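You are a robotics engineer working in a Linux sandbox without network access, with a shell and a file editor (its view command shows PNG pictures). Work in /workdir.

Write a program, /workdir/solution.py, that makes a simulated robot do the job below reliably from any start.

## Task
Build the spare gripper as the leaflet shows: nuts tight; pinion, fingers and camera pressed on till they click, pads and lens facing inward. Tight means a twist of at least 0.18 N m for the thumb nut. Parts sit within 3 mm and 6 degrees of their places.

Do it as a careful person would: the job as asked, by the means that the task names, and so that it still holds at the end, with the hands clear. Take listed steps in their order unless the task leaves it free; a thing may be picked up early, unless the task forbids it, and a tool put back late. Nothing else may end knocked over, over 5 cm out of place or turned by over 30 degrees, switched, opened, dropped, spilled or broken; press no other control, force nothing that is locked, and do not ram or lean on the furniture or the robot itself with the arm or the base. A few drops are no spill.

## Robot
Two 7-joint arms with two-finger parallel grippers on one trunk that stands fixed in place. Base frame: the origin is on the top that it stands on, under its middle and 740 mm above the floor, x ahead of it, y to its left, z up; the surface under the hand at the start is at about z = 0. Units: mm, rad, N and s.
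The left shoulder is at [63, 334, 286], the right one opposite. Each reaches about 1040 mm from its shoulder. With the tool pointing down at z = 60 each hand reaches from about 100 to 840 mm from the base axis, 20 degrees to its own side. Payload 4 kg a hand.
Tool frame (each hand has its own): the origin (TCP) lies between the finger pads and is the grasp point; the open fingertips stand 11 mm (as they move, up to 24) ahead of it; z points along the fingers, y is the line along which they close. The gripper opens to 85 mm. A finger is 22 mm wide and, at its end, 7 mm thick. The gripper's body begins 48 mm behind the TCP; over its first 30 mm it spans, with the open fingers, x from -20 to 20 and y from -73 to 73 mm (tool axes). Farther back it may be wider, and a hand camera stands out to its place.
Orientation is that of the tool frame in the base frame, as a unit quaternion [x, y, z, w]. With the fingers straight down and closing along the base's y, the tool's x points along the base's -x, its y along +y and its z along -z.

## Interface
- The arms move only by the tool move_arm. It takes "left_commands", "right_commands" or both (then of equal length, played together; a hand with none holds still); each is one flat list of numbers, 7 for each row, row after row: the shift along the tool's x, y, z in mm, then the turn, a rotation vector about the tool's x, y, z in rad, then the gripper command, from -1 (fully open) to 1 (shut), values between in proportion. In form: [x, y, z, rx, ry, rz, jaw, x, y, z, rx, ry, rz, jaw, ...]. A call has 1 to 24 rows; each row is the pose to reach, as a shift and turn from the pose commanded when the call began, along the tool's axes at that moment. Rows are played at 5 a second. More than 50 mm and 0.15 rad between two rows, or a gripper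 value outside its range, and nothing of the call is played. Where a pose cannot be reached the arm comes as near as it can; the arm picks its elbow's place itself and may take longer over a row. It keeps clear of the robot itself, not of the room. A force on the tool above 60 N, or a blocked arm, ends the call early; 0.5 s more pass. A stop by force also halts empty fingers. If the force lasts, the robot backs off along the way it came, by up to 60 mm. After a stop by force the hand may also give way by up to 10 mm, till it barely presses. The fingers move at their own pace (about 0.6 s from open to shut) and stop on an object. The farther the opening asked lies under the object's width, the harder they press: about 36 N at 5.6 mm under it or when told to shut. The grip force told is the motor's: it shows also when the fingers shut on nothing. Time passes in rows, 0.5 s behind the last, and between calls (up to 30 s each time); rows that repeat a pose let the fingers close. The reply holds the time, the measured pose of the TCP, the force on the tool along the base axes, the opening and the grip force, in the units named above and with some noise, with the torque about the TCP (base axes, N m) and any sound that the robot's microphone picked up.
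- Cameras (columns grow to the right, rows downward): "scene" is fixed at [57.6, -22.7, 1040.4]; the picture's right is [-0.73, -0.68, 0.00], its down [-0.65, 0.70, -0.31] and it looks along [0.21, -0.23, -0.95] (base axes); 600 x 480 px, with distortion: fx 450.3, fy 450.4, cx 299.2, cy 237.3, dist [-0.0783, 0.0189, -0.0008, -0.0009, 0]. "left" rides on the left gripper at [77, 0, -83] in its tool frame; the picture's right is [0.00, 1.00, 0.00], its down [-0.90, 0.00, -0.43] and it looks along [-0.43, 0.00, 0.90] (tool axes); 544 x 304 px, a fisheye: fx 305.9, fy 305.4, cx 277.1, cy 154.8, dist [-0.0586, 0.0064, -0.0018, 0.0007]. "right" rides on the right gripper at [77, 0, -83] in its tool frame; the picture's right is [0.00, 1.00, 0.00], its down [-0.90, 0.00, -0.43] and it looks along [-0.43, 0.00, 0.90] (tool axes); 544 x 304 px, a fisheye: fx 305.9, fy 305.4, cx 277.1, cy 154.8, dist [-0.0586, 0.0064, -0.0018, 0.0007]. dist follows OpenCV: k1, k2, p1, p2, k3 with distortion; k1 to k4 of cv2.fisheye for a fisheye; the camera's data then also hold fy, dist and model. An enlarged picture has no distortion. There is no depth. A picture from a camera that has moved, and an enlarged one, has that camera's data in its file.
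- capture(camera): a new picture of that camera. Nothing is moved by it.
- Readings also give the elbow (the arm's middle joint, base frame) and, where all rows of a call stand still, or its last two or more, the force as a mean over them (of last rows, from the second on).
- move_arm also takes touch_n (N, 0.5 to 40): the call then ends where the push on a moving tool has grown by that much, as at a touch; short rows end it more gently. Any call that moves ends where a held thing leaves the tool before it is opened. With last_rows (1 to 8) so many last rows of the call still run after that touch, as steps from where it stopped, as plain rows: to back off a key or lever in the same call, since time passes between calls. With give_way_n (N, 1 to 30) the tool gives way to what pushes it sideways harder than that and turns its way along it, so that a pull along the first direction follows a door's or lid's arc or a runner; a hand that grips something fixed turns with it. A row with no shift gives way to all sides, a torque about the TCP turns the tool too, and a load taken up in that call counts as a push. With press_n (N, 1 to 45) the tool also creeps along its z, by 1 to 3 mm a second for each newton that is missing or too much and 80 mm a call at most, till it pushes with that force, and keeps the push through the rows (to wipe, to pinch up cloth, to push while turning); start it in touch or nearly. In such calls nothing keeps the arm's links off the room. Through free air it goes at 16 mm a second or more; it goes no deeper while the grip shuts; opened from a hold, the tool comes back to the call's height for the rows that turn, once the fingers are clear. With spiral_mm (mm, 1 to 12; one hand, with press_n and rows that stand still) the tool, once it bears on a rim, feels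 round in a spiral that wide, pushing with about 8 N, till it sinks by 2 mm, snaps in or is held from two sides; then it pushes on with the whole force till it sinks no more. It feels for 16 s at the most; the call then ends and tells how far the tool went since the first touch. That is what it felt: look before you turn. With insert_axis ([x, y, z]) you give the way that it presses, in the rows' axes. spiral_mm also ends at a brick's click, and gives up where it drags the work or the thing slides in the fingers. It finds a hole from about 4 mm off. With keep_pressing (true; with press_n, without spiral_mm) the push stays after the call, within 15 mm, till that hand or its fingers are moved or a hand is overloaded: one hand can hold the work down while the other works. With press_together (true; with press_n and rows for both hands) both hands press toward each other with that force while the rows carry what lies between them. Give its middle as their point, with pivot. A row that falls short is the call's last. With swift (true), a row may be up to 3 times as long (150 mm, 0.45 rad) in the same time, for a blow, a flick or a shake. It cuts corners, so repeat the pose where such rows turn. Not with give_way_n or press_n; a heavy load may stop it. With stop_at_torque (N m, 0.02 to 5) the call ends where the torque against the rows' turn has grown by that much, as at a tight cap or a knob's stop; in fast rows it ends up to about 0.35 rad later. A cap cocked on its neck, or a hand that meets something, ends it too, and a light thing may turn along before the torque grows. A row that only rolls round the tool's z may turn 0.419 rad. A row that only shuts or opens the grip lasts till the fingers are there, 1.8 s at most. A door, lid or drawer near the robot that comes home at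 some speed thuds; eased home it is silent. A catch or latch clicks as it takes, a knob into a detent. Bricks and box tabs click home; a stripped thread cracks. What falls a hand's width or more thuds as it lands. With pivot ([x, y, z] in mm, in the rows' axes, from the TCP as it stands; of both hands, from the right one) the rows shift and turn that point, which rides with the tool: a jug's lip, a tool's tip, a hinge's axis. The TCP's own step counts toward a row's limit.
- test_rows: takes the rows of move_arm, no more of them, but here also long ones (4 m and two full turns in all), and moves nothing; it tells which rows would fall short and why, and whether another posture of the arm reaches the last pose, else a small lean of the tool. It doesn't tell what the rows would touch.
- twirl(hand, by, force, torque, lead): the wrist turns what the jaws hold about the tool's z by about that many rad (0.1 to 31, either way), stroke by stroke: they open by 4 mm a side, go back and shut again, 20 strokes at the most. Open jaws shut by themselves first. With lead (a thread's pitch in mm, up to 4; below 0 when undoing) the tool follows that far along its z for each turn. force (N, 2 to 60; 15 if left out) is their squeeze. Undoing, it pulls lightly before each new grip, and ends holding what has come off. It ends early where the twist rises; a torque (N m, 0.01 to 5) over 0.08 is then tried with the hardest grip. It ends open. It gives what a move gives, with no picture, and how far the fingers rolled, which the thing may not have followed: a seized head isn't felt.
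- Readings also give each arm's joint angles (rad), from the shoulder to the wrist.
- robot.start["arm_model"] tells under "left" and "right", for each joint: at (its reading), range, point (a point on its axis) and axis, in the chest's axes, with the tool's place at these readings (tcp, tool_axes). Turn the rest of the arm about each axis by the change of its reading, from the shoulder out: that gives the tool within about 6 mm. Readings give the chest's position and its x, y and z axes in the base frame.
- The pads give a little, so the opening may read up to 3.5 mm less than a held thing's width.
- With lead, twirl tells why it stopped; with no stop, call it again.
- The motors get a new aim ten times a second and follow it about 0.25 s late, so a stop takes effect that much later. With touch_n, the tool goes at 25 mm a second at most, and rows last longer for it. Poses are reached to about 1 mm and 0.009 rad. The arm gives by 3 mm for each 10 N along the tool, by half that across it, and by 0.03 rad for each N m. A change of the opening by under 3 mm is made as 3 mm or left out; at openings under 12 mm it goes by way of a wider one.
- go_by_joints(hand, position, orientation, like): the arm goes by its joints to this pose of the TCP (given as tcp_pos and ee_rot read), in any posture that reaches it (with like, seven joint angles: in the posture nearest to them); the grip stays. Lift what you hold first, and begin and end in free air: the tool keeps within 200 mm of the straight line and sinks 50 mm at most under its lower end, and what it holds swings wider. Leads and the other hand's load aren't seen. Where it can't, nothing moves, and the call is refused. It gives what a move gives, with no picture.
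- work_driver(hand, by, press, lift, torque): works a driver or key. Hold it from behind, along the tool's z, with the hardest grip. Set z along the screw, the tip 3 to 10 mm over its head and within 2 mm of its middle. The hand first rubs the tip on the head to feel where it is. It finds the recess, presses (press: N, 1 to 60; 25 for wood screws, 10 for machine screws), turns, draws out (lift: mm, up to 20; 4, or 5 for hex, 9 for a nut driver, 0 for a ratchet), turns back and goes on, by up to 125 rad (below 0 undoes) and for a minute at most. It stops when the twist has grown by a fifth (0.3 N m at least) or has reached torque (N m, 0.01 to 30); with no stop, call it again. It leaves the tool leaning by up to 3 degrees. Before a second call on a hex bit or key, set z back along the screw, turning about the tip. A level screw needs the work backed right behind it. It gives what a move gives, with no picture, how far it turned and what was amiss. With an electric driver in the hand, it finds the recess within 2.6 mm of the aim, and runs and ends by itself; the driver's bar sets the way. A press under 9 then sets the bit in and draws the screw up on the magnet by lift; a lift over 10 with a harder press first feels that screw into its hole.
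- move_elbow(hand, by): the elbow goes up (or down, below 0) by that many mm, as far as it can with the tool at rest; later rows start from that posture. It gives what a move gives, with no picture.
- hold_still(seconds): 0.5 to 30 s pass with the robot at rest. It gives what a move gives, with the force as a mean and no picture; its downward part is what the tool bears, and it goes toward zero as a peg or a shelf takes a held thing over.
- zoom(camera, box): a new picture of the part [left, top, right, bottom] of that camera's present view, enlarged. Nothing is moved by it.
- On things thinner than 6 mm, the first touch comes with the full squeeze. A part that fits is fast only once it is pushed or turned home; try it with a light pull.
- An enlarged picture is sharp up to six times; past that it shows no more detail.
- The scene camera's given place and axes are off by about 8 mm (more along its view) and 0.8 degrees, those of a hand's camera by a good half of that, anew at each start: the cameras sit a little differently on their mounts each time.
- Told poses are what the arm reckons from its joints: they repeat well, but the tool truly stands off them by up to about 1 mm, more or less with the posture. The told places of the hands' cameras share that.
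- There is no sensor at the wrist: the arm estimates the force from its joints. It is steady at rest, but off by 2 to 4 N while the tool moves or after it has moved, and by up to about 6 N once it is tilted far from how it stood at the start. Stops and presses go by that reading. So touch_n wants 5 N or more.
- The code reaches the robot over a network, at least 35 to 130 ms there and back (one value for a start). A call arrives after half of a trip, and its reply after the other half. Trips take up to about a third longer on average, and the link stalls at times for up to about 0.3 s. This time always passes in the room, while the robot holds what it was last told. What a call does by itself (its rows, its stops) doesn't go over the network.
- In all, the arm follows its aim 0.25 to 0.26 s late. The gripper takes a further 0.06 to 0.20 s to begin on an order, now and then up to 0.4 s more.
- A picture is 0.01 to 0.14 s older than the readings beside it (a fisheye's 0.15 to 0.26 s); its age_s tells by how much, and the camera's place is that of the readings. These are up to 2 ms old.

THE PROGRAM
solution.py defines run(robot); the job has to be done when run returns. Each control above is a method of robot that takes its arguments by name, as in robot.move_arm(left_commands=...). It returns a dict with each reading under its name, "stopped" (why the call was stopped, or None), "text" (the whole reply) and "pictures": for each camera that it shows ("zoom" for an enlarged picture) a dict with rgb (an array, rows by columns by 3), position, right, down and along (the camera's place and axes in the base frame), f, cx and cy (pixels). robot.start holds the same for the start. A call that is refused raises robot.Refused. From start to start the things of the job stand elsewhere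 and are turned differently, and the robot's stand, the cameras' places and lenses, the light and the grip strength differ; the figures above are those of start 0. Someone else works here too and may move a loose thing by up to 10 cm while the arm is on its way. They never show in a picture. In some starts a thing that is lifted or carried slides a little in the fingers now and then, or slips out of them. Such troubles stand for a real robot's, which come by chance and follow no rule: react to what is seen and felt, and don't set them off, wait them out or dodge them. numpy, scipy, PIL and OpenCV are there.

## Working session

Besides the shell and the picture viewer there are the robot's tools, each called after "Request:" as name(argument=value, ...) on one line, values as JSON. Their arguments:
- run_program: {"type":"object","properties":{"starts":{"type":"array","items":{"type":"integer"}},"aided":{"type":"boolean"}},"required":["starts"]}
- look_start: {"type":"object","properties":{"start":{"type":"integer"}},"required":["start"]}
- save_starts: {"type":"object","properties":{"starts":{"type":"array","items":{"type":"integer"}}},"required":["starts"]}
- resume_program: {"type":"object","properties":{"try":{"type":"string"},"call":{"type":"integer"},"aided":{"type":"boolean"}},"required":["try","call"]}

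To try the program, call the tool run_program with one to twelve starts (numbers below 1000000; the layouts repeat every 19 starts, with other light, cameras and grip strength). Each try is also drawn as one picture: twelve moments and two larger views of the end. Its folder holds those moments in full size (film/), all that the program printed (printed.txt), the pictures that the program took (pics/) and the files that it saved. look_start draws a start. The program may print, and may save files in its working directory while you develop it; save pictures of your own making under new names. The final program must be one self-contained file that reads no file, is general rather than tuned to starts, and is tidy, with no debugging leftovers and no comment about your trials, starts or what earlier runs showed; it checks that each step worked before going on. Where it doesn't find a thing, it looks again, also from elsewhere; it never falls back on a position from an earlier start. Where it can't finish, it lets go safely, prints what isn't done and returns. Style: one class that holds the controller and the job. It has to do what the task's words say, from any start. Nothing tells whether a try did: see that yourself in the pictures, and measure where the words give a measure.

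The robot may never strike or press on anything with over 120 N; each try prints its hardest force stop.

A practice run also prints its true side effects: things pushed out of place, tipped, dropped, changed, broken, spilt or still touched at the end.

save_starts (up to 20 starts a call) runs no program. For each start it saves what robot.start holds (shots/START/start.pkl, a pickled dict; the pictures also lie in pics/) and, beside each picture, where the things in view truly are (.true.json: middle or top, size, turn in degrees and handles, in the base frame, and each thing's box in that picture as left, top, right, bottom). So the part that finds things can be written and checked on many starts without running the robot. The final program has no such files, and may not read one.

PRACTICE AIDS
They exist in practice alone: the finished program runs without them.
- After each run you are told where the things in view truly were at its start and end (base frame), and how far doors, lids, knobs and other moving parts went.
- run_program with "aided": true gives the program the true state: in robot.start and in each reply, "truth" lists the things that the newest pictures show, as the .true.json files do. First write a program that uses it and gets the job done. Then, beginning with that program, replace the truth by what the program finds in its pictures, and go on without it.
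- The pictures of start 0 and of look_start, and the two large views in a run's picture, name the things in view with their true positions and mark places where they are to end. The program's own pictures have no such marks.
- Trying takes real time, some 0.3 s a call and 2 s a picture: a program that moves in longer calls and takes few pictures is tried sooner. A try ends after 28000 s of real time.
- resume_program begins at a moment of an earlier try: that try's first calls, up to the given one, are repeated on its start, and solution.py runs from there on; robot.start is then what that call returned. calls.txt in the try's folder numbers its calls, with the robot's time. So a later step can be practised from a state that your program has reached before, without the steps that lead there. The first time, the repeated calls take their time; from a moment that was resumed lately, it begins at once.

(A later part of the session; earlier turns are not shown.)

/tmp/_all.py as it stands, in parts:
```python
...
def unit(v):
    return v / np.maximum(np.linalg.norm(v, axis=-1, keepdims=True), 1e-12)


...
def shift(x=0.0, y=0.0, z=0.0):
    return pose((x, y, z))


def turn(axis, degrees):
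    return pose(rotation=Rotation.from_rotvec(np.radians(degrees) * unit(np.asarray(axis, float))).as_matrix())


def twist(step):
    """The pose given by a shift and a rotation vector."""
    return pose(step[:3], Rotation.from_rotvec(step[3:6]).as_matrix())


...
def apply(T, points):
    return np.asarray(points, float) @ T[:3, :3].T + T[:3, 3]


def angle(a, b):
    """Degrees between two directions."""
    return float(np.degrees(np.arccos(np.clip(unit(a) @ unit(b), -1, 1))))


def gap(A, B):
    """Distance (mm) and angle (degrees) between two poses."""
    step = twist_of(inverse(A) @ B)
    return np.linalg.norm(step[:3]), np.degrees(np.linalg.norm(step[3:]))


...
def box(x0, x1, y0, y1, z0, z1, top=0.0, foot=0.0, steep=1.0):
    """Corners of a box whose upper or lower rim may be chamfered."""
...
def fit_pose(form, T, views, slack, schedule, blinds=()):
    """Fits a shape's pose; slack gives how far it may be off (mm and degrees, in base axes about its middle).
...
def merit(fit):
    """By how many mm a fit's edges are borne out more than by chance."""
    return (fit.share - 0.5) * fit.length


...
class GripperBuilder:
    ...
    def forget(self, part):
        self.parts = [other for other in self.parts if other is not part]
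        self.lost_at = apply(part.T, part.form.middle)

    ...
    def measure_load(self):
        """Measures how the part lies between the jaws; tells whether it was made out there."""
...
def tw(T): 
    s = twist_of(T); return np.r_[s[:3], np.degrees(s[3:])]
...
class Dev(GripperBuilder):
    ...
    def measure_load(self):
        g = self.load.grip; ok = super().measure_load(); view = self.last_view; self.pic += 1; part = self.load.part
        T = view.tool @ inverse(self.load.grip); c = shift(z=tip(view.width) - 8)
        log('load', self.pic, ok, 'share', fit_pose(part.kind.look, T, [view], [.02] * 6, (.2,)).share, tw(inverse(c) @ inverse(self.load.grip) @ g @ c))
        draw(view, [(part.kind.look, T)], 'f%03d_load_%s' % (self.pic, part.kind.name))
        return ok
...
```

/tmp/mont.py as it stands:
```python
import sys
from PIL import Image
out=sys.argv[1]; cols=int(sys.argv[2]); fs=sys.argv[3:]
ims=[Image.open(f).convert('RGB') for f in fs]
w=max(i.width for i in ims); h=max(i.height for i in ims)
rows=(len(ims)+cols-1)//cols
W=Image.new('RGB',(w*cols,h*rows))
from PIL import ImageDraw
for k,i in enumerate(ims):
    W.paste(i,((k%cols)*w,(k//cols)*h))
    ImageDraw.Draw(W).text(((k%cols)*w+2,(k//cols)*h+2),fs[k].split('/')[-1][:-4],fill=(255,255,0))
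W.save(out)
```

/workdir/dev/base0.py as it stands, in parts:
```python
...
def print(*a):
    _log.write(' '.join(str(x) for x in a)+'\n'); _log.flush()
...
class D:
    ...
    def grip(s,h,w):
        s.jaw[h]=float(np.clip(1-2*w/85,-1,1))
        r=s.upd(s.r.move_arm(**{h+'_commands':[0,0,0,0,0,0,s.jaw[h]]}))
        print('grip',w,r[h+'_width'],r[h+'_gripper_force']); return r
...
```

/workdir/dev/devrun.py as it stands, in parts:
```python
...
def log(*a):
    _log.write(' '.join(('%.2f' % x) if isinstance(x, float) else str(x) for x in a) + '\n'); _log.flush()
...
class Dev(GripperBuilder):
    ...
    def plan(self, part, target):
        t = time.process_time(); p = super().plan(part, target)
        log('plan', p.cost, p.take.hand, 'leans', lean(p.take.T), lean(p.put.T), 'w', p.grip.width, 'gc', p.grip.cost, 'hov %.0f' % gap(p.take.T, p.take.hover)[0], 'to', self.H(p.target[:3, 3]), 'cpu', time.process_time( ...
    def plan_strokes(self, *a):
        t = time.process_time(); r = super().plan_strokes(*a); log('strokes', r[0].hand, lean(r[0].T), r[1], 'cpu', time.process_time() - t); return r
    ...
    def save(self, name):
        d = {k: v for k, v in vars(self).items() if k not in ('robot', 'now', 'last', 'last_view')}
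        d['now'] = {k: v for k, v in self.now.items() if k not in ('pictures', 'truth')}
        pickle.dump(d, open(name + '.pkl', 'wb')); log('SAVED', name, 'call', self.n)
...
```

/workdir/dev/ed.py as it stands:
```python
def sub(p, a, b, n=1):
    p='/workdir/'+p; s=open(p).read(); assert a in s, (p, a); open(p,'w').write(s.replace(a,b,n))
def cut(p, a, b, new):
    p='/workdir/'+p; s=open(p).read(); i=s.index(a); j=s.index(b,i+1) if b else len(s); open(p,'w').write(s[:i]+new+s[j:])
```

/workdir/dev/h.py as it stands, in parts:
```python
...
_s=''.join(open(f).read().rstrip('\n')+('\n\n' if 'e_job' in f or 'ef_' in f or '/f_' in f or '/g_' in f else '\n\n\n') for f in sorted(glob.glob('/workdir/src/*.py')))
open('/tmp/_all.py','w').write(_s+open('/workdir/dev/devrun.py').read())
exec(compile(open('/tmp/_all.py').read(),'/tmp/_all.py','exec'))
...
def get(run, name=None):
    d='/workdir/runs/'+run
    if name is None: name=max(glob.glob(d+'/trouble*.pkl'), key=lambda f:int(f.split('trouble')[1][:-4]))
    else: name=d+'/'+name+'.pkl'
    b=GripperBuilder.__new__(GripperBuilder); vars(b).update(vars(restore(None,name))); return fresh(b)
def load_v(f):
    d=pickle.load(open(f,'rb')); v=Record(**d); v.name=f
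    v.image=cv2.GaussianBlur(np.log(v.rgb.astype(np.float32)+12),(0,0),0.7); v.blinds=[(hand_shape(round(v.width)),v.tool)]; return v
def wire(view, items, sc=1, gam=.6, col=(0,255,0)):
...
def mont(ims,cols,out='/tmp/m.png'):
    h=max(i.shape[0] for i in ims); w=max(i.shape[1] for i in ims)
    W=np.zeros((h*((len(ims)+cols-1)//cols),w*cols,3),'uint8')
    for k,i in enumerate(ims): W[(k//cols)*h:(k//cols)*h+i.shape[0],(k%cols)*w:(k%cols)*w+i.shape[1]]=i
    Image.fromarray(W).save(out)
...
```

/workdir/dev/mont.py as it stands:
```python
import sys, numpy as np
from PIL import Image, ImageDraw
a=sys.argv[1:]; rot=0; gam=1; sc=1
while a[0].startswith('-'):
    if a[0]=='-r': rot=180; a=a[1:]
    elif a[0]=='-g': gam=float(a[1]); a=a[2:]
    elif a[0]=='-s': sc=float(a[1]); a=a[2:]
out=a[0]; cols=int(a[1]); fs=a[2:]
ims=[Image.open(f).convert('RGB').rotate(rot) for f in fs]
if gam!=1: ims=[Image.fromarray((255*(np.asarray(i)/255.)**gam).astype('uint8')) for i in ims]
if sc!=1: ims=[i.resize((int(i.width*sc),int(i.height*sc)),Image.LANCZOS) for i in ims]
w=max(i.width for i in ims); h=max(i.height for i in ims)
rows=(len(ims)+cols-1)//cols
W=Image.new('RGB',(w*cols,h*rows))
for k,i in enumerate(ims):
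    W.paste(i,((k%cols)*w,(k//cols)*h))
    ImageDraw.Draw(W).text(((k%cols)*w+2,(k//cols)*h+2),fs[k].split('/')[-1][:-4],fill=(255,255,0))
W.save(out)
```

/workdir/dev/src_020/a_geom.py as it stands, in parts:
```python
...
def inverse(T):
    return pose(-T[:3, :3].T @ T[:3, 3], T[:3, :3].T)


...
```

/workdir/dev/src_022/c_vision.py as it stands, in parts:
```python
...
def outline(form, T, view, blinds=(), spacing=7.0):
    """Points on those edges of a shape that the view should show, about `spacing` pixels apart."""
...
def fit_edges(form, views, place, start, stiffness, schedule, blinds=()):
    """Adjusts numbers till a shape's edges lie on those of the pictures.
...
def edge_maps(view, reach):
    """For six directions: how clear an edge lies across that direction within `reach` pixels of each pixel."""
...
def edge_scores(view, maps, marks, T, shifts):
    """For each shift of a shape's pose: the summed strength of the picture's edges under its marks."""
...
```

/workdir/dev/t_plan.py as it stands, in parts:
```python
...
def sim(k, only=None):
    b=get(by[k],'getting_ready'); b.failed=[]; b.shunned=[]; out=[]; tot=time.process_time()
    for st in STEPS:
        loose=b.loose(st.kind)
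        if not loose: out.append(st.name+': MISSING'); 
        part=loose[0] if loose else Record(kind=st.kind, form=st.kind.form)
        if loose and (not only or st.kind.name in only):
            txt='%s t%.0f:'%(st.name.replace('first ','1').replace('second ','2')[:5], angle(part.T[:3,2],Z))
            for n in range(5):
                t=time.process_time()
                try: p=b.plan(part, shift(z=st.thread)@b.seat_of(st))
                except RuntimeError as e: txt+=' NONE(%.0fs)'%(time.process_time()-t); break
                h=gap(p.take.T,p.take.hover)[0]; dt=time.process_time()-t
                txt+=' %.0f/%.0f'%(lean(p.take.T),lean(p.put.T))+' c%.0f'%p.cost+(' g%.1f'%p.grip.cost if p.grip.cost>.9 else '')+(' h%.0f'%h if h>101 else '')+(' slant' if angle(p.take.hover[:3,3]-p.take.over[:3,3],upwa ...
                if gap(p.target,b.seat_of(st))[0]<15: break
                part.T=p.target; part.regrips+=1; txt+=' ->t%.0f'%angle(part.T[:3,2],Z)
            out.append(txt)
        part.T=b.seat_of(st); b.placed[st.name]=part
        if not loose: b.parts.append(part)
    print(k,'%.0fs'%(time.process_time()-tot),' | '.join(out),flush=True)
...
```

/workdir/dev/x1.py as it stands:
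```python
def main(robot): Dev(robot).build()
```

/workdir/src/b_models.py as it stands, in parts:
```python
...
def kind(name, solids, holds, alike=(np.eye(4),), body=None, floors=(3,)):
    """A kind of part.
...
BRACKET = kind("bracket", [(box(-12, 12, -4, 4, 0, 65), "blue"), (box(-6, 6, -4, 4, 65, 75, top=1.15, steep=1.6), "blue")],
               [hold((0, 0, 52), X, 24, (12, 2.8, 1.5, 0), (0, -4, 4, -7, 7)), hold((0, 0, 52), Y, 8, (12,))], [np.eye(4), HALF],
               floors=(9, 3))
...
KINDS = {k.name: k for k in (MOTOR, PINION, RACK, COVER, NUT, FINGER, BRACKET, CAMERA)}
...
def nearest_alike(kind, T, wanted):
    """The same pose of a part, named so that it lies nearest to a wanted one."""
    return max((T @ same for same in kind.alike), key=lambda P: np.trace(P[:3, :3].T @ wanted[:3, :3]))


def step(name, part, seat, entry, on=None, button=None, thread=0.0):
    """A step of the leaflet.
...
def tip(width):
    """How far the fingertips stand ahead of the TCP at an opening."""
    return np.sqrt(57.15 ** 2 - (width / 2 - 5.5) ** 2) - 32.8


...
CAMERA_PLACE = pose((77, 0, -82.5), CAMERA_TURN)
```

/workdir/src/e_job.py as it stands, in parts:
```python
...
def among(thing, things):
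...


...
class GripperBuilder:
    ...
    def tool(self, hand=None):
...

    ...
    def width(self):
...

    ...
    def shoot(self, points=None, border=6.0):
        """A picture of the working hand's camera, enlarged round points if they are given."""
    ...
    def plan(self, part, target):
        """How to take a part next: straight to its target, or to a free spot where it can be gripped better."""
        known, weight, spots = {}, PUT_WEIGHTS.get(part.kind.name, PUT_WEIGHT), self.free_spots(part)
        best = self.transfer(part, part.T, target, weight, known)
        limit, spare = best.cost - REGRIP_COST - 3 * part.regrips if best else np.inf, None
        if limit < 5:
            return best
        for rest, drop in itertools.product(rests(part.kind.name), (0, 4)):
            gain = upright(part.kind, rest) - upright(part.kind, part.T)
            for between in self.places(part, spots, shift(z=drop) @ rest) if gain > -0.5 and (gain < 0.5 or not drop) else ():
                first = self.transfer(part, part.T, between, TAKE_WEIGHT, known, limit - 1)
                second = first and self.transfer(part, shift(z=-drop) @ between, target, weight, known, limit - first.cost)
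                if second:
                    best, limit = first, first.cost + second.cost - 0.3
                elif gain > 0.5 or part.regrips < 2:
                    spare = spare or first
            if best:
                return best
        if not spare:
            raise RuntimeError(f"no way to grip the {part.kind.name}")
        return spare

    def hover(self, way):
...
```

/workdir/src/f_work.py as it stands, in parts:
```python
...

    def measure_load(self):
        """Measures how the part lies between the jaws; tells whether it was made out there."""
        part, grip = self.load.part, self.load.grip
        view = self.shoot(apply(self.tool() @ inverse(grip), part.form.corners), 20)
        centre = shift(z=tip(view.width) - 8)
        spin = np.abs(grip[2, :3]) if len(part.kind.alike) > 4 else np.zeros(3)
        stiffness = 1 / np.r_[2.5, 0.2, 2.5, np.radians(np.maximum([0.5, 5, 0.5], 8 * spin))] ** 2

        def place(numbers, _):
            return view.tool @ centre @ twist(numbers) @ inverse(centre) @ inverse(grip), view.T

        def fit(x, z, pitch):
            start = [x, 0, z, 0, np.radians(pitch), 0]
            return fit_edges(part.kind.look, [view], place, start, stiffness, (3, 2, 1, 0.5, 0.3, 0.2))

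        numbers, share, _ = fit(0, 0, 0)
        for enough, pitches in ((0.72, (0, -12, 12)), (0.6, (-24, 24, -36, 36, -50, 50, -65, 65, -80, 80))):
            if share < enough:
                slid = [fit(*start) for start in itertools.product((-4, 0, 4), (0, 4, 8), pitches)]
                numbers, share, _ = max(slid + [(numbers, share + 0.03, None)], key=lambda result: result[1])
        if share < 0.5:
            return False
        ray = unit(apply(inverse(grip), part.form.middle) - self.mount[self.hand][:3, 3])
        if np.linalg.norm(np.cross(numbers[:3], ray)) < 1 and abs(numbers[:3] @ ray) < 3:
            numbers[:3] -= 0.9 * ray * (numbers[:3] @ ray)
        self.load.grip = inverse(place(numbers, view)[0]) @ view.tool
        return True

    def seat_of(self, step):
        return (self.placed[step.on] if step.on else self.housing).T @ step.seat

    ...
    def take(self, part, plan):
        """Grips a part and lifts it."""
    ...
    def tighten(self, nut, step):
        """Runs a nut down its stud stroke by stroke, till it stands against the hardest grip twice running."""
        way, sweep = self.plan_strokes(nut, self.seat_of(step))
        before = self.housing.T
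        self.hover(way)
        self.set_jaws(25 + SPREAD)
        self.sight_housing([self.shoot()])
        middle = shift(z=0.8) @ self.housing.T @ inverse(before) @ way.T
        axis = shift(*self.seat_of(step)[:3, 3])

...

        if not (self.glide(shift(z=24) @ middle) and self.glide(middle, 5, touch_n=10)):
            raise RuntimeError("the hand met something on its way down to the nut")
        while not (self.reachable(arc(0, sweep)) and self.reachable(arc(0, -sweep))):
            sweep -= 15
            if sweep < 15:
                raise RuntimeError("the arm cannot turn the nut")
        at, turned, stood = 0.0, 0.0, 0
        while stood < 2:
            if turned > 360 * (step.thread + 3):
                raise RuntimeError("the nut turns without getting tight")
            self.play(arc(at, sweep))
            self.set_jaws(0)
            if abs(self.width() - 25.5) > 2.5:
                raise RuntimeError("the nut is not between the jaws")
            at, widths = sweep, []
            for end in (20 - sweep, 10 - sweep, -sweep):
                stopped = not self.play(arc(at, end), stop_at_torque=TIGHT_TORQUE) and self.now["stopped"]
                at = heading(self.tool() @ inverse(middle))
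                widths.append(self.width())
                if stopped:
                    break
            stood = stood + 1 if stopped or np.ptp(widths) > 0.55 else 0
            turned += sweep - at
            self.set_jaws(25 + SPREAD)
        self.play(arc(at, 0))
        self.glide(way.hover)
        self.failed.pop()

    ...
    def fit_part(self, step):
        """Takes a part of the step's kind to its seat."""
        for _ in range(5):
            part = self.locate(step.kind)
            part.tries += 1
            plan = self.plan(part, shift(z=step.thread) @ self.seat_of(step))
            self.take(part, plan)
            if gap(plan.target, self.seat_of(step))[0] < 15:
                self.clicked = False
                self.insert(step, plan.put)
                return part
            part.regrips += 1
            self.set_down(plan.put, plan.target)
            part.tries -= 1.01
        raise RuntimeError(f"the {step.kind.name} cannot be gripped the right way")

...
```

```bash
cd /workdir && fs=$(ls runs/022_start12/pics/*.png | tail -21 | head -3); echo $fs; python dev/mont.py -s 0.55 -g 0.7 /tmp/m.png 3 $fs
```

```text
runs/022_start12/pics/829_zoom.png runs/022_start12/pics/836_zoom.png runs/022_start12/pics/841_zoom.png
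```

View /tmp/m.png

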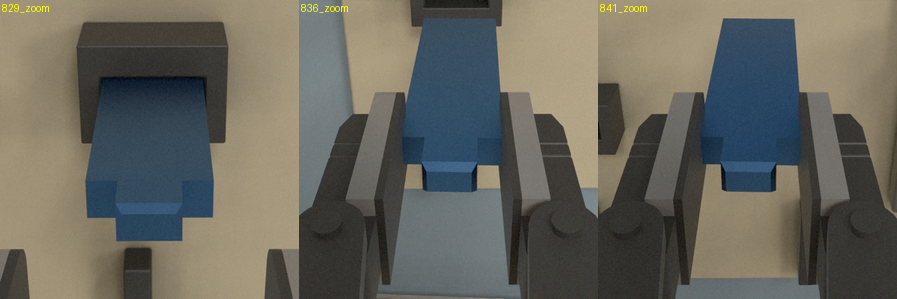

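```bash
cd /workdir && cat > /tmp/d4.py <<'EOF'
exec(open('/workdir/dev/h.py').read())
ims=[]
for tr,pic in (('trouble777',836),('trouble782',841)):
    b=get('022_start12',tr); j=json.load(open('/workdir/runs/022_start12/pics/%d_zoom.json'%pic)); j['rgb']=np.array(Image.open('/workdir/runs/022_start12/pics/%d_zoom.png'%pic).convert('RGB'))
    b.call=lambda *a,**k:{'pictures':{'zoom':j}}
    g=b.load.grip; v=b.shoot(np.zeros((2,3))); ims.append(wire(v,[(BRACKET.look,v.tool@inverse(g))]))
    t=time.time(); ok=b.measure_load(); c=shift(z=tip(v.width)-8); T=v.tool@inverse(b.load.grip)
    print(ok,time.time()-t,tw(inverse(c)@inverse(b.load.grip)@g@c), fit_pose(BRACKET.look,T,[v],[.02]*6,(.2,)).share); ims.append(wire(v,[(BRACKET.look,T)]))
mont([cv2.resize(i,None,fx=.6,fy=.6,interpolation=cv2.INTER_AREA) for i in ims[:2]],2)
EOF
python /tmp/d4.py
```

```text
False 1.530669927597046 [0. 0. 0. 0. 0. 0.] 0.11183615133500387
False 1.5434439182281494 [0. 0. 0. 0. 0. 0.] 0.13391064336807706
```

View /tmp/m.png

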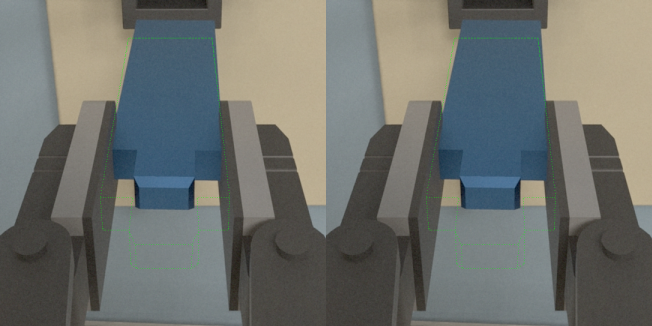

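```bash
cd /workdir && cat > /tmp/p6.py <<'EOF'
exec(open('/workdir/dev/ed.py').read())
cut('src/f_work.py', '    def measure_load(', '    def seat_of', '''    def measure_load(self):
        """Measures how the part lies between the jaws; tells whether it was made out there."""
        part = self.load.part
        view = self.shoot(apply(self.tool() @ inverse(self.load.grip), part.form.corners), 20)
        fit = fit_grip(part.kind, view, self.load.grip)
        if fit.share < 0.72:
            view = self.shoot(apply(self.tool(), box(-30, 30, -30, 30, -10, 70)))
            fit = find_grip(part.kind, view, self.load.grip)
        if fit.share > 0.56:
            self.load.grip = fit.grip
        return fit.share > 0.56

''')
s=open('/workdir/src/c_vision.py').read().rstrip('\n')+'''


def fit_grip(kind, view, grip):
    """Adjusts the tool's pose in a held part's frame to a picture from that hand."""
    centre = shift(z=tip(view.width) - 8)
    spin = np.abs(grip[2, :3]) if len(kind.alike) > 4 else np.zeros(3)
    stiffness = 1 / np.r_[2.5, 0.2, 2.5, np.radians(np.maximum([0.5, 5, 0.5], 8 * spin))] ** 2

    def place(numbers, _):
        return view.tool @ centre @ twist(numbers) @ inverse(centre) @ inverse(grip), view.T

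    numbers, share, length = fit_edges(kind.look, [view], place, np.zeros(6), stiffness, (3, 2, 1, 0.5, 0.3, 0.2))
    ray = unit(apply(inverse(grip), kind.form.middle) - CAMERA_PLACE[:3, 3])
    if np.linalg.norm(np.cross(numbers[:3], ray)) < 1 and abs(numbers[:3] @ ray) < 3:
        numbers[:3] -= 0.9 * ray * (numbers[:3] @ ray)  # One picture tells little about distance.
    return Record(grip=inverse(place(numbers, view)[0]) @ view.tool, share=share, length=length)


def find_grip(kind, view, grip):
    """The same for a part that may have slid or swung far between the jaws."""
    centre, edges, guesses = shift(z=tip(view.width) - 8), edge_maps(view, view.f[0] / 110), []
    shifts = np.mgrid[-7.5:8:1.5, 0:1, -7.5:8:1.5].reshape(3, -1).T
    for x, z, pitch in itertools.product((-15, 0, 15), (0, 15), range(-84, 85, 6)):
        held = shift(x, 0, z) @ centre @ turn(Y, pitch) @ inverse(centre) @ inverse(grip)
        marks = outline(kind.look, view.tool @ held, view, spacing=12)
        if len(marks.points) > 5:
            scores = edge_scores(view, edges, marks, view.tool @ held, shifts @ view.tool[:3, :3].T)
            guesses.append((scores.max() - 0.5 * len(marks.points), inverse(shift(*shifts[scores.argmax()]) @ held)))
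    fits = [fit_grip(kind, view, guess) for _, guess in sorted(guesses, key=lambda guess: -guess[0])[:10]]
    kept = fit_grip(kind, view, grip)
    return max([kept] + fits, key=lambda fit: merit(fit) - np.dot(gap(inverse(fit.grip), inverse(grip)), (0.2, 0.1))
               + 3 * (fit is kept))
'''
open('/workdir/src/c_vision.py','w').write(s)
EOF
python /tmp/p6.py; python /tmp/d4.py; cat > dev/t_grip.py <<'EOF'
exec(open('/workdir/dev/h.py').read())
rng=np.random.default_rng(int(sys.argv[1])); fs=sorted(glob.glob('/workdir/runs/022_start*/f*_load_*.v')); rng.shuffle(fs); st={}
for f in fs[:70]:
    v=load_v(f); k=KINDS[f.split('_')[-1][:-2]]; true=inverse(v.fit)@v.tool; c=shift(z=tip(v.width)-8)
    base=fit_grip(k,v,true)
    d=shift(rng.uniform(-8,8),0,rng.uniform(0,12))@c@turn(Y,rng.normal()*15)@inverse(c)
    g=true@d   # the part has slid by d from what is believed
    f1=fit_grip(k,v,g); t=time.time(); f2=find_grip(k,v,g) if f1.share<.72 else f1
    e=gap(nearest_alike(k,inverse(f2.grip),inverse(true)),inverse(true)); m=np.linalg.norm(apply(inverse(f2.grip),k.form.middle)-apply(inverse(true),k.form.middle))
    ok=m<1.5 and angle(inverse(f2.grip)[:3,2],inverse(true)[:3,2])<3
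    st.setdefault(k.name,[]).append((ok,base.share))
    if not ok: print(f[14:],'base %.2f first %.2f found %.2f err %.1f %.0f'%(base.share,f1.share,f2.share,m,e[1]),'t %.1f'%(time.time()-t))
for k,v in st.items(): v=np.array(v); print(k,int(v[:,0].sum()),len(v),'share min %.2f med %.2f'%(v[:,1].min(),np.median(v[:,1])))
EOF
export OMP_NUM_THREADS=1; python dev/t_grip.py 1
```

```text
True 0.49041748046875 [-1.19  0.29 15.37 -1.26 -0.48  0.  ] 0.8396506965961843
True 0.4891963005065918 [-3.23 -0.03 17.83 -0.47  0.69  0.19] 0.6348581863045665
022_start12/f105_load_finger.v base 0.83 first 0.57 found 0.83 err 1.9 0 t 0.5
022_start13/f024_load_motor.v base 0.74 first 0.67 found 0.70 err 4.3 2 t 0.8
022_start13/f056_load_rack.v base 0.88 first 0.39 found 0.88 err 1.7 0 t 0.6
022_start12/f121_load_finger.v base 0.80 first 0.50 found 0.77 err 1.7 1 t 0.6
022_start7/f200_load_finger.v base 0.87 first 0.55 found 0.87 err 2.9 0 t 0.5
022_start6/f042_load_rack.v base 0.52 first 0.44 found 0.63 err 6.7 5 t 0.4
022_start8/f112_load_finger.v base 0.78 first 0.47 found 0.80 err 2.2 2 t 0.5
022_start6/f078_load_nut.v base 0.96 first 0.50 found 0.96 err 1.7 0 t 0.7
022_start6/f087_load_nut.v base 0.88 first 0.88 found 0.88 err 2.3 0 t 0.0
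022_start12/f065_load_nut.v base 0.89 first 0.20 found 0.89 err 3.2 0 t 0.6
022_start6/f086_load_nut.v base 0.92 first 0.20 found 0.92 err 2.0 0 t 0.6
022_start8/f098_load_nut.v base 0.69 first 0.22 found 0.73 err 2.4 6 t 0.7
022_start6/f023_load_motor.v base 0.75 first 0.24 found 0.75 err 1.9 0 t 0.7
022_start12/f115_load_finger.v base 0.79 first 0.57 found 0.78 err 2.2 7 t 0.5
022_start7/f209_load_bracket.v base 0.88 first 0.60 found 0.88 err 2.7 2 t 0.4
022_start12/f041_load_rack.v base 0.87 first 0.38 found 0.87 err 1.6 0 t 0.5
022_start13/f064_load_cover.v base 0.90 first 0.72 found 0.72 err 2.7 0 t 0.0
022_start7/f210_load_bracket.v base 0.84 first 0.37 found 0.86 err 1.5 2 t 0.4
022_start12/f083_load_finger.v base 0.84 first 0.65 found 0.84 err 1.7 0 t 0.5
022_start12/f082_load_finger.v base 0.82 first 0.48 found 0.82 err 1.6 1 t 0.5
022_start13/f040_load_pinion.v base 0.88 first 0.13 found 0.88 err 2.2 0 t 1.8
022_start7/f169_load_nut.v base 0.76 first 0.35 found 0.76 err 2.0 0 t 0.6
022_start8/f139_load_finger.v base 0.79 first 0.66 found 0.79 err 1.6 1 t 0.5
022_start6/f095_load_finger.v base 0.70 first 0.64 found 0.76 err 5.2 4 t 0.5
rack 9 12 share min 0.52 med 0.83
finger 18 27 share min 0.69 med 0.79
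motor 5 7 share min 0.72 med 0.76
bracket 1 3 share min 0.80 med 0.84
cover 3 4 share min 0.90 med 0.90
pinion 4 5 share min 0.86 med 0.88
nut 5 11 share min 0.69 med 0.90
camera 1 1 share min 0.82 med 0.82
```

```bash
cd /workdir && cat > /tmp/p7.py <<'EOF'
exec(open('/workdir/dev/ed.py').read())
cut('src/f_work.py', '    def measure_load(', '    def seat_of', '''    def measure_load(self):
        """Measures how the part lies between the jaws; tells whether it was made out there."""
        kind, grip = self.load.part.kind, self.load.grip
        fit = fit_grip(kind, self.shoot(apply(self.tool() @ inverse(grip), kind.form.corners), 20), grip)
        centre = (tip(self.width()) - 8) * Z
        slide, ray = apply(inverse(fit.grip) @ grip, centre) - centre, unit(centre - CAMERA_PLACE[:3, 3])
        if fit.share < 0.72 or np.linalg.norm(slide) > 3 or gap(fit.grip, grip)[1] > 4:
            fit = find_grip(kind, self.shoot(apply(self.tool(), box(-30, 30, -30, 30, -10, 70))), grip)
            slide = apply(inverse(fit.grip) @ grip, centre) - centre
        if np.linalg.norm(np.cross(slide, ray)) < 1 and abs(slide @ ray) < 3:
            fit.grip = fit.grip @ shift(*0.9 * ray * (slide @ ray))  # One picture tells little about distance.
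        if fit.share > 0.52:
            self.load.grip = fit.grip
        return fit.share > 0.52

''')
cut('src/c_vision.py', '    ray = unit(apply(inverse(grip), kind.form.middle)', '    return Record(grip=', '')
EOF
python /tmp/p7.py; python dev/mont.py -s 0.6 /tmp/m.png 3 runs/022_start6/f042_load_rack.jpg runs/022_start6/f095_load_finger.jpg runs/022_start13/f024_load_motor.jpg; grep -h "^load" runs/022_*/log.txt runs/020_*/log.txt | awk '{print $4}' | sort | head -20 | tr '\n' ' '; grep -B3 -A3 "^load 42 " runs/022_start6/log.txt | cut -c1-170
```

```text
0.55 0.57 0.60 0.60 0.62 0.63 0.66 0.67 0.69 0.70 0.71 0.71 0.72 0.72 0.72 0.72 0.72 0.72 0.72 0.72   #184 317.40 go_by l  [342.12 202.86 102.86] lean 15 F [-1.2, -0.9, 1.3] M [0.06, -0.17, 0.03] w 9.90 g 30.40 [ 0.69  1.18  0.01  0.54 -0.22  1.26 -2.2 ] 
  #185 317.40 test_ l  [342.12 202.86 102.86] lean 15 F [-1.2, -0.9, 1.3] M [0.06, -0.17, 0.03] w 9.90 g 30.40  every row is in reach
  #186 318.50 hold_ l {'seconds': 0.5} [342.05 202.93 103.56] lean 15 F [-1.3, -0.2, 1.2] M [-0.01, -0.21, 0.02] w 9.90 g 30.40  
load 42 share 0.55 [ 0.04 -0.05 -0.1 ] [0.02 0.14 0.12]
  #188 320.60 move_ l  [342.16 202.93  37.16] lean 16 F [0.7, 0.0, 0.0] M [-0.11, 0.2, -0.06] w 9.90 g 30.10  
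  #189 322.40 move_ l {'touch_n': 6} [343.15 202.79  30.26] lean 16 F [0.9, 0.5, 1.5] M [-0.01, 0.16, -0.01] w 9.90 g 29.70  stopped in row 3 (left hand): TOUCH
left [0.73 0.09 1.31]
```

View /tmp/m.png

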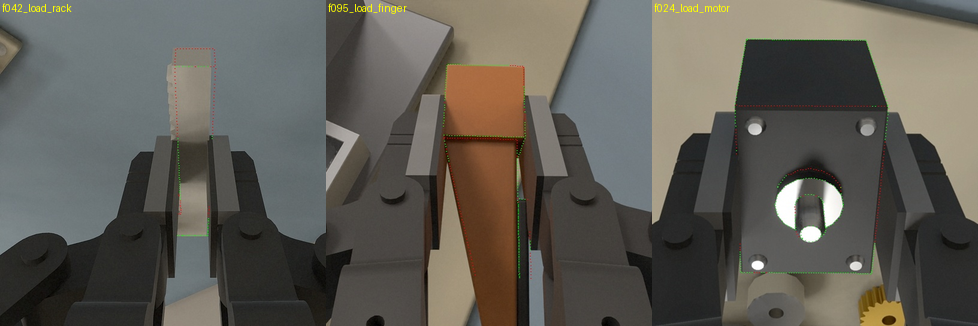

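```bash
cd /workdir && cat > /tmp/p8.py <<'EOF'
exec(open('/workdir/dev/ed.py').read())
sub('src/e_job.py', '''        if not spare:
            raise RuntimeError(f"no way to grip the {part.kind.name}")
        return spare
''', '''        return spare
''')
sub('src/e_job.py', 'or to a free spot where it can be gripped better."""', 'or to a spot where it can be gripped better; or None."""')
sub('src/f_work.py', '''            self.take(part, plan)
''', '''            if not plan:
                for other in [*self.parts, part]:
                    if gap(other.T, part.T)[0] < 150 and not among(other, self.placed.values()):
                        self.forget(other)
                raise RuntimeError(f"no way to grip the {step.kind.name}")
            self.take(part, plan)
''')
sub('dev/devrun.py', "p = super().plan(part, target)\n", "p = super().plan(part, target)\n        if not p: self.save('noplan%d' % self.n); return p\n")
sub('dev/t_plan.py', '''                try: p=b.plan(part, shift(z=st.thread)@b.seat_of(st))
                except RuntimeError as e: txt''', '''                p=b.plan(part, shift(z=st.thread)@b.seat_of(st))
                if not p: txt''')
EOF
python /tmp/p8.py; python - <<'EOF'
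import glob,re
for f in sorted(glob.glob('/workdir/runs/022_*/log.txt')):
    L=open(f).read().split('\n'); out=[]; cur=None
    for i,l in enumerate(L):
        if l.startswith('strokes'): cur=dict(sw=float(l.split()[3]),n=0,stop=[]); out.append(cur)
        elif l.startswith('CHECK') and cur: cur['chk']=re.search(r'\[.*?\]',l)[0]; cur=None
        elif cur and 'stop_at_torque' in l:
            cur['n']+=1; cur['stop'].append((re.search(r' w ([\d.]+)',l)[1], re.search(r' M \[(.*?)\]',l)[1].split(',')[2], 'S' if 'stopped' in l else ''))
    for c in out: print(f[14:25],c['sw'],'calls',c['n'],'turns %.1f'%(c['n']/3*2*c['sw']/360),c.get('chk'),' '.join('/'.join(s).replace(' ','') for s in c['stop'][-8:]))
EOF
grep -il "nut" runs/022_start6/* | head; tail -5 runs/022_start6/printed.txt
```

```text
022_start12 85.0 calls 38 turns 6.0 [-0.33  0.42  1.79] 25.20/0.07/ 25.20/-0.05/ 25.20/-0.03/ 25.60/0.0/ 25.60/-0.05/ 25.60/0.03/ 25.20/0.06/S 25.20/-0.09/S
022_start12 85.0 calls 47 turns 7.4 [0.09 0.09 0.62] 25.60/0.2/ 26.00/0.08/ 25.60/-0.1/ 25.20/0.12/ 26.00/0.11/ 25.60/0.04/ 25.20/0.03/ 25.20/-0.12/S
022_start13 85.0 calls 40 turns 6.3 [-0.07 -0.3   1.44] 25.20/-0.03/ 25.50/-0.07/ 25.50/0.02/ 25.50/-0.04/ 25.20/0.11/ 25.20/0.25/ 25.90/0.15/ 25.20/-0.14/S
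022_start3/ 75.0 calls 44 turns 6.1 [0.59 0.36 1.9 ] 25.20/-0.03/ 25.20/0.01/ 25.20/0.1/ 25.20/0.0/ 25.20/-0.04/ 25.20/0.01/ 25.20/-0.22/S 25.20/-0.03/S
022_start3/ 45.0 calls 75 turns 6.2 [-0.54  0.28  0.9 ] 25.90/-0.13/ 25.90/-0.15/ 25.90/-0.06/ 25.90/-0.15/ 25.90/-0.02/ 25.20/-0.1/S 25.20/0.1/ 25.50/-0.03/S
022_start6/ 85.0 calls 42 turns 6.6 [0.3  0.45 1.37] 25.70/-0.03/ 25.70/-0.1/ 25.10/0.11/ 25.70/0.26/ 26.10/-0.01/ 25.70/0.04/ 25.10/0.3/ 26.10/0.05/
022_start6/ 85.0 calls 40 turns 6.3 [-0.02  0.42  1.01] 24.80/-0.09/ 25.70/-0.03/ 25.70/0.0/ 25.70/-0.07/ 25.10/0.1/ 25.10/0.26/ 26.10/0.06/ 25.10/-0.23/S
022_start7/ 75.0 calls 41 turns 5.7 [0.68 0.72 2.04] 25.30/-0.04/ 25.30/-0.04/ 25.30/0.06/ 25.30/0.01/ 25.30/0.04/ 25.30/0.11/ 25.30/0.06/S 25.30/-0.08/S
022_start7/ 45.0 calls 91 turns 7.6 [0.09 0.18 1.25] 26.00/0.03/ 25.50/0.0/ 25.50/0.2/ 26.00/0.1/ 25.50/-0.11/S 25.50/-0.04/ 25.30/0.22/ 26.00/0.16/
022_start8/ 85.0 calls 39 turns 6.1 [-0.35 -0.19  0.47] 25.20/0.14/ 25.20/0.07/ 25.20/-0.11/ 25.50/0.05/ 26.00/0.26/ 25.50/0.02/ 25.20/-0.14/S 25.50/-0.01/S
022_start8/ 85.0 calls 40 turns 6.3 [0.17 0.06 1.35] 25.20/0.05/ 25.50/-0.21/ 25.50/-0.2/ 25.50/-0.05/ 25.20/-0.07/ 25.50/0.11/ 26.00/-0.12/ 25.20/-0.15/S
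runs/022_start6/bracket.pkl
runs/022_start6/camera.pkl
runs/022_start6/clearing_the_hands.pkl
runs/022_start6/cover.pkl
runs/022_start6/f001_0_housing.v
runs/022_start6/f002_wide.v
runs/022_start6/f003_0_ident.v
runs/022_start6/f005_0_ident.v
runs/022_start6/f014_wide.v
runs/022_start6/f015_0_ident.v
#132 pinion: no way to press on the pinion
#204 first rack: the jaws did not close on the rack as planned
#764 The gripper is built.grep: runs/022_start6/film: Is a directory
```

```bash
cd /workdir && python - <<'EOF'
import glob,re,numpy as np
for f in sorted(glob.glob('/workdir/runs/022_*/log.txt')+glob.glob('/workdir/runs/020_*/log.txt')):
    L=open(f).read().split('\n'); out=[]; cur=None; prev=False
    for i,l in enumerate(L):
        if l.startswith('strokes'): cur=dict(sw=float(l.split()[3]),ln=float(l.split()[2]),st=[]); out.append(cur)
        elif l.startswith('CHECK'): cur=None
        elif cur and 'stop_at_torque' in l:
            if not prev: cur['st'].append([])
            cur['st'][-1].append((float(re.search(r' w ([\d.]+)',l)[1]),'stopped' in l))
        prev='stop_at_torque' in l
    for c in out: print(f[14:25],c['sw'],c['ln'],''.join('S' if any(s for _,s in k) else 'w' if np.ptp([w for w,_ in k])>.55 else '.' for k in c['st']))
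EOF
```

```text
020_start0/ 85.0 0.03 ..........
020_start0/ 85.0 0.03 ...SS
020_start0/ 85.0 0.04 ............
020_start0/ 85.0 0.04 SS
020_start1/ 85.0 0.02 ............w
020_start1/ 85.0 0.05 SS
020_start1/ 85.0 0.02 ...........
020_start1/ 85.0 0.03 .S.
020_start1/ 85.0 0.03 wS
020_start1/ 85.0 0.02 ww
020_start1/ 85.0 0.03 wS
020_start2/ 85.0 0.03 ..........
020_start2/ 85.0 0.06 ..SS
020_start2/ 85.0 0.04 .............
020_start2/ 85.0 0.03 SS
020_start2/ 85.0 0.05 SS
020_start4/ 85.0 0.01 .....S.......S
020_start4/ 85.0 0.03 S.SS
020_start4/ 85.0 0.01 ............
020_start4/ 85.0 0.04 .SS
020_start4/ 85.0 0.01 S
020_start4/ 85.0 0.04 SS
022_start12 85.0 0.03 ............SS
022_start12 85.0 0.04 .....S...S...S.wS
022_start13 85.0 0.06 ............wS
022_start3/ 75.0 11.95 ..............SS
022_start3/ 45.0 18.07 ........................SS
022_start6/ 85.0 0.05 ............ww
022_start6/ 85.0 0.05 ............wS
022_start7/ 75.0 11.96 .............SS
022_start7/ 45.0 17.99 ..........................w..Sw
022_start8/ 85.0 0.04 .......S.....SS
022_start8/ 85.0 0.05 ............wS
```

```bash
cd /workdir && cat > /tmp/p9.py <<'EOF'
exec(open('/workdir/dev/ed.py').read())
F='src/f_work.py'
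sub(F,'while stood < 2:','while stood < 3:')
sub(F,'stood = stood + 1 if stopped or np.ptp(widths) > 0.55 else 0','stood = stood + 1 if stopped or np.ptp(widths) > 0.55 else max(stood - 1, 0)')
sub(F,'360 * (step.thread + 3)','360 * (step.thread + 6)')
sub(F,'till it stands against the hardest grip twice running','till it keeps standing against the hardest grip')
EOF
python /tmp/p9.py; python dev/build.py devrun.py x1.py; python -m pyflakes solution.py 2>/dev/null | head
```

```text
(no output)
```

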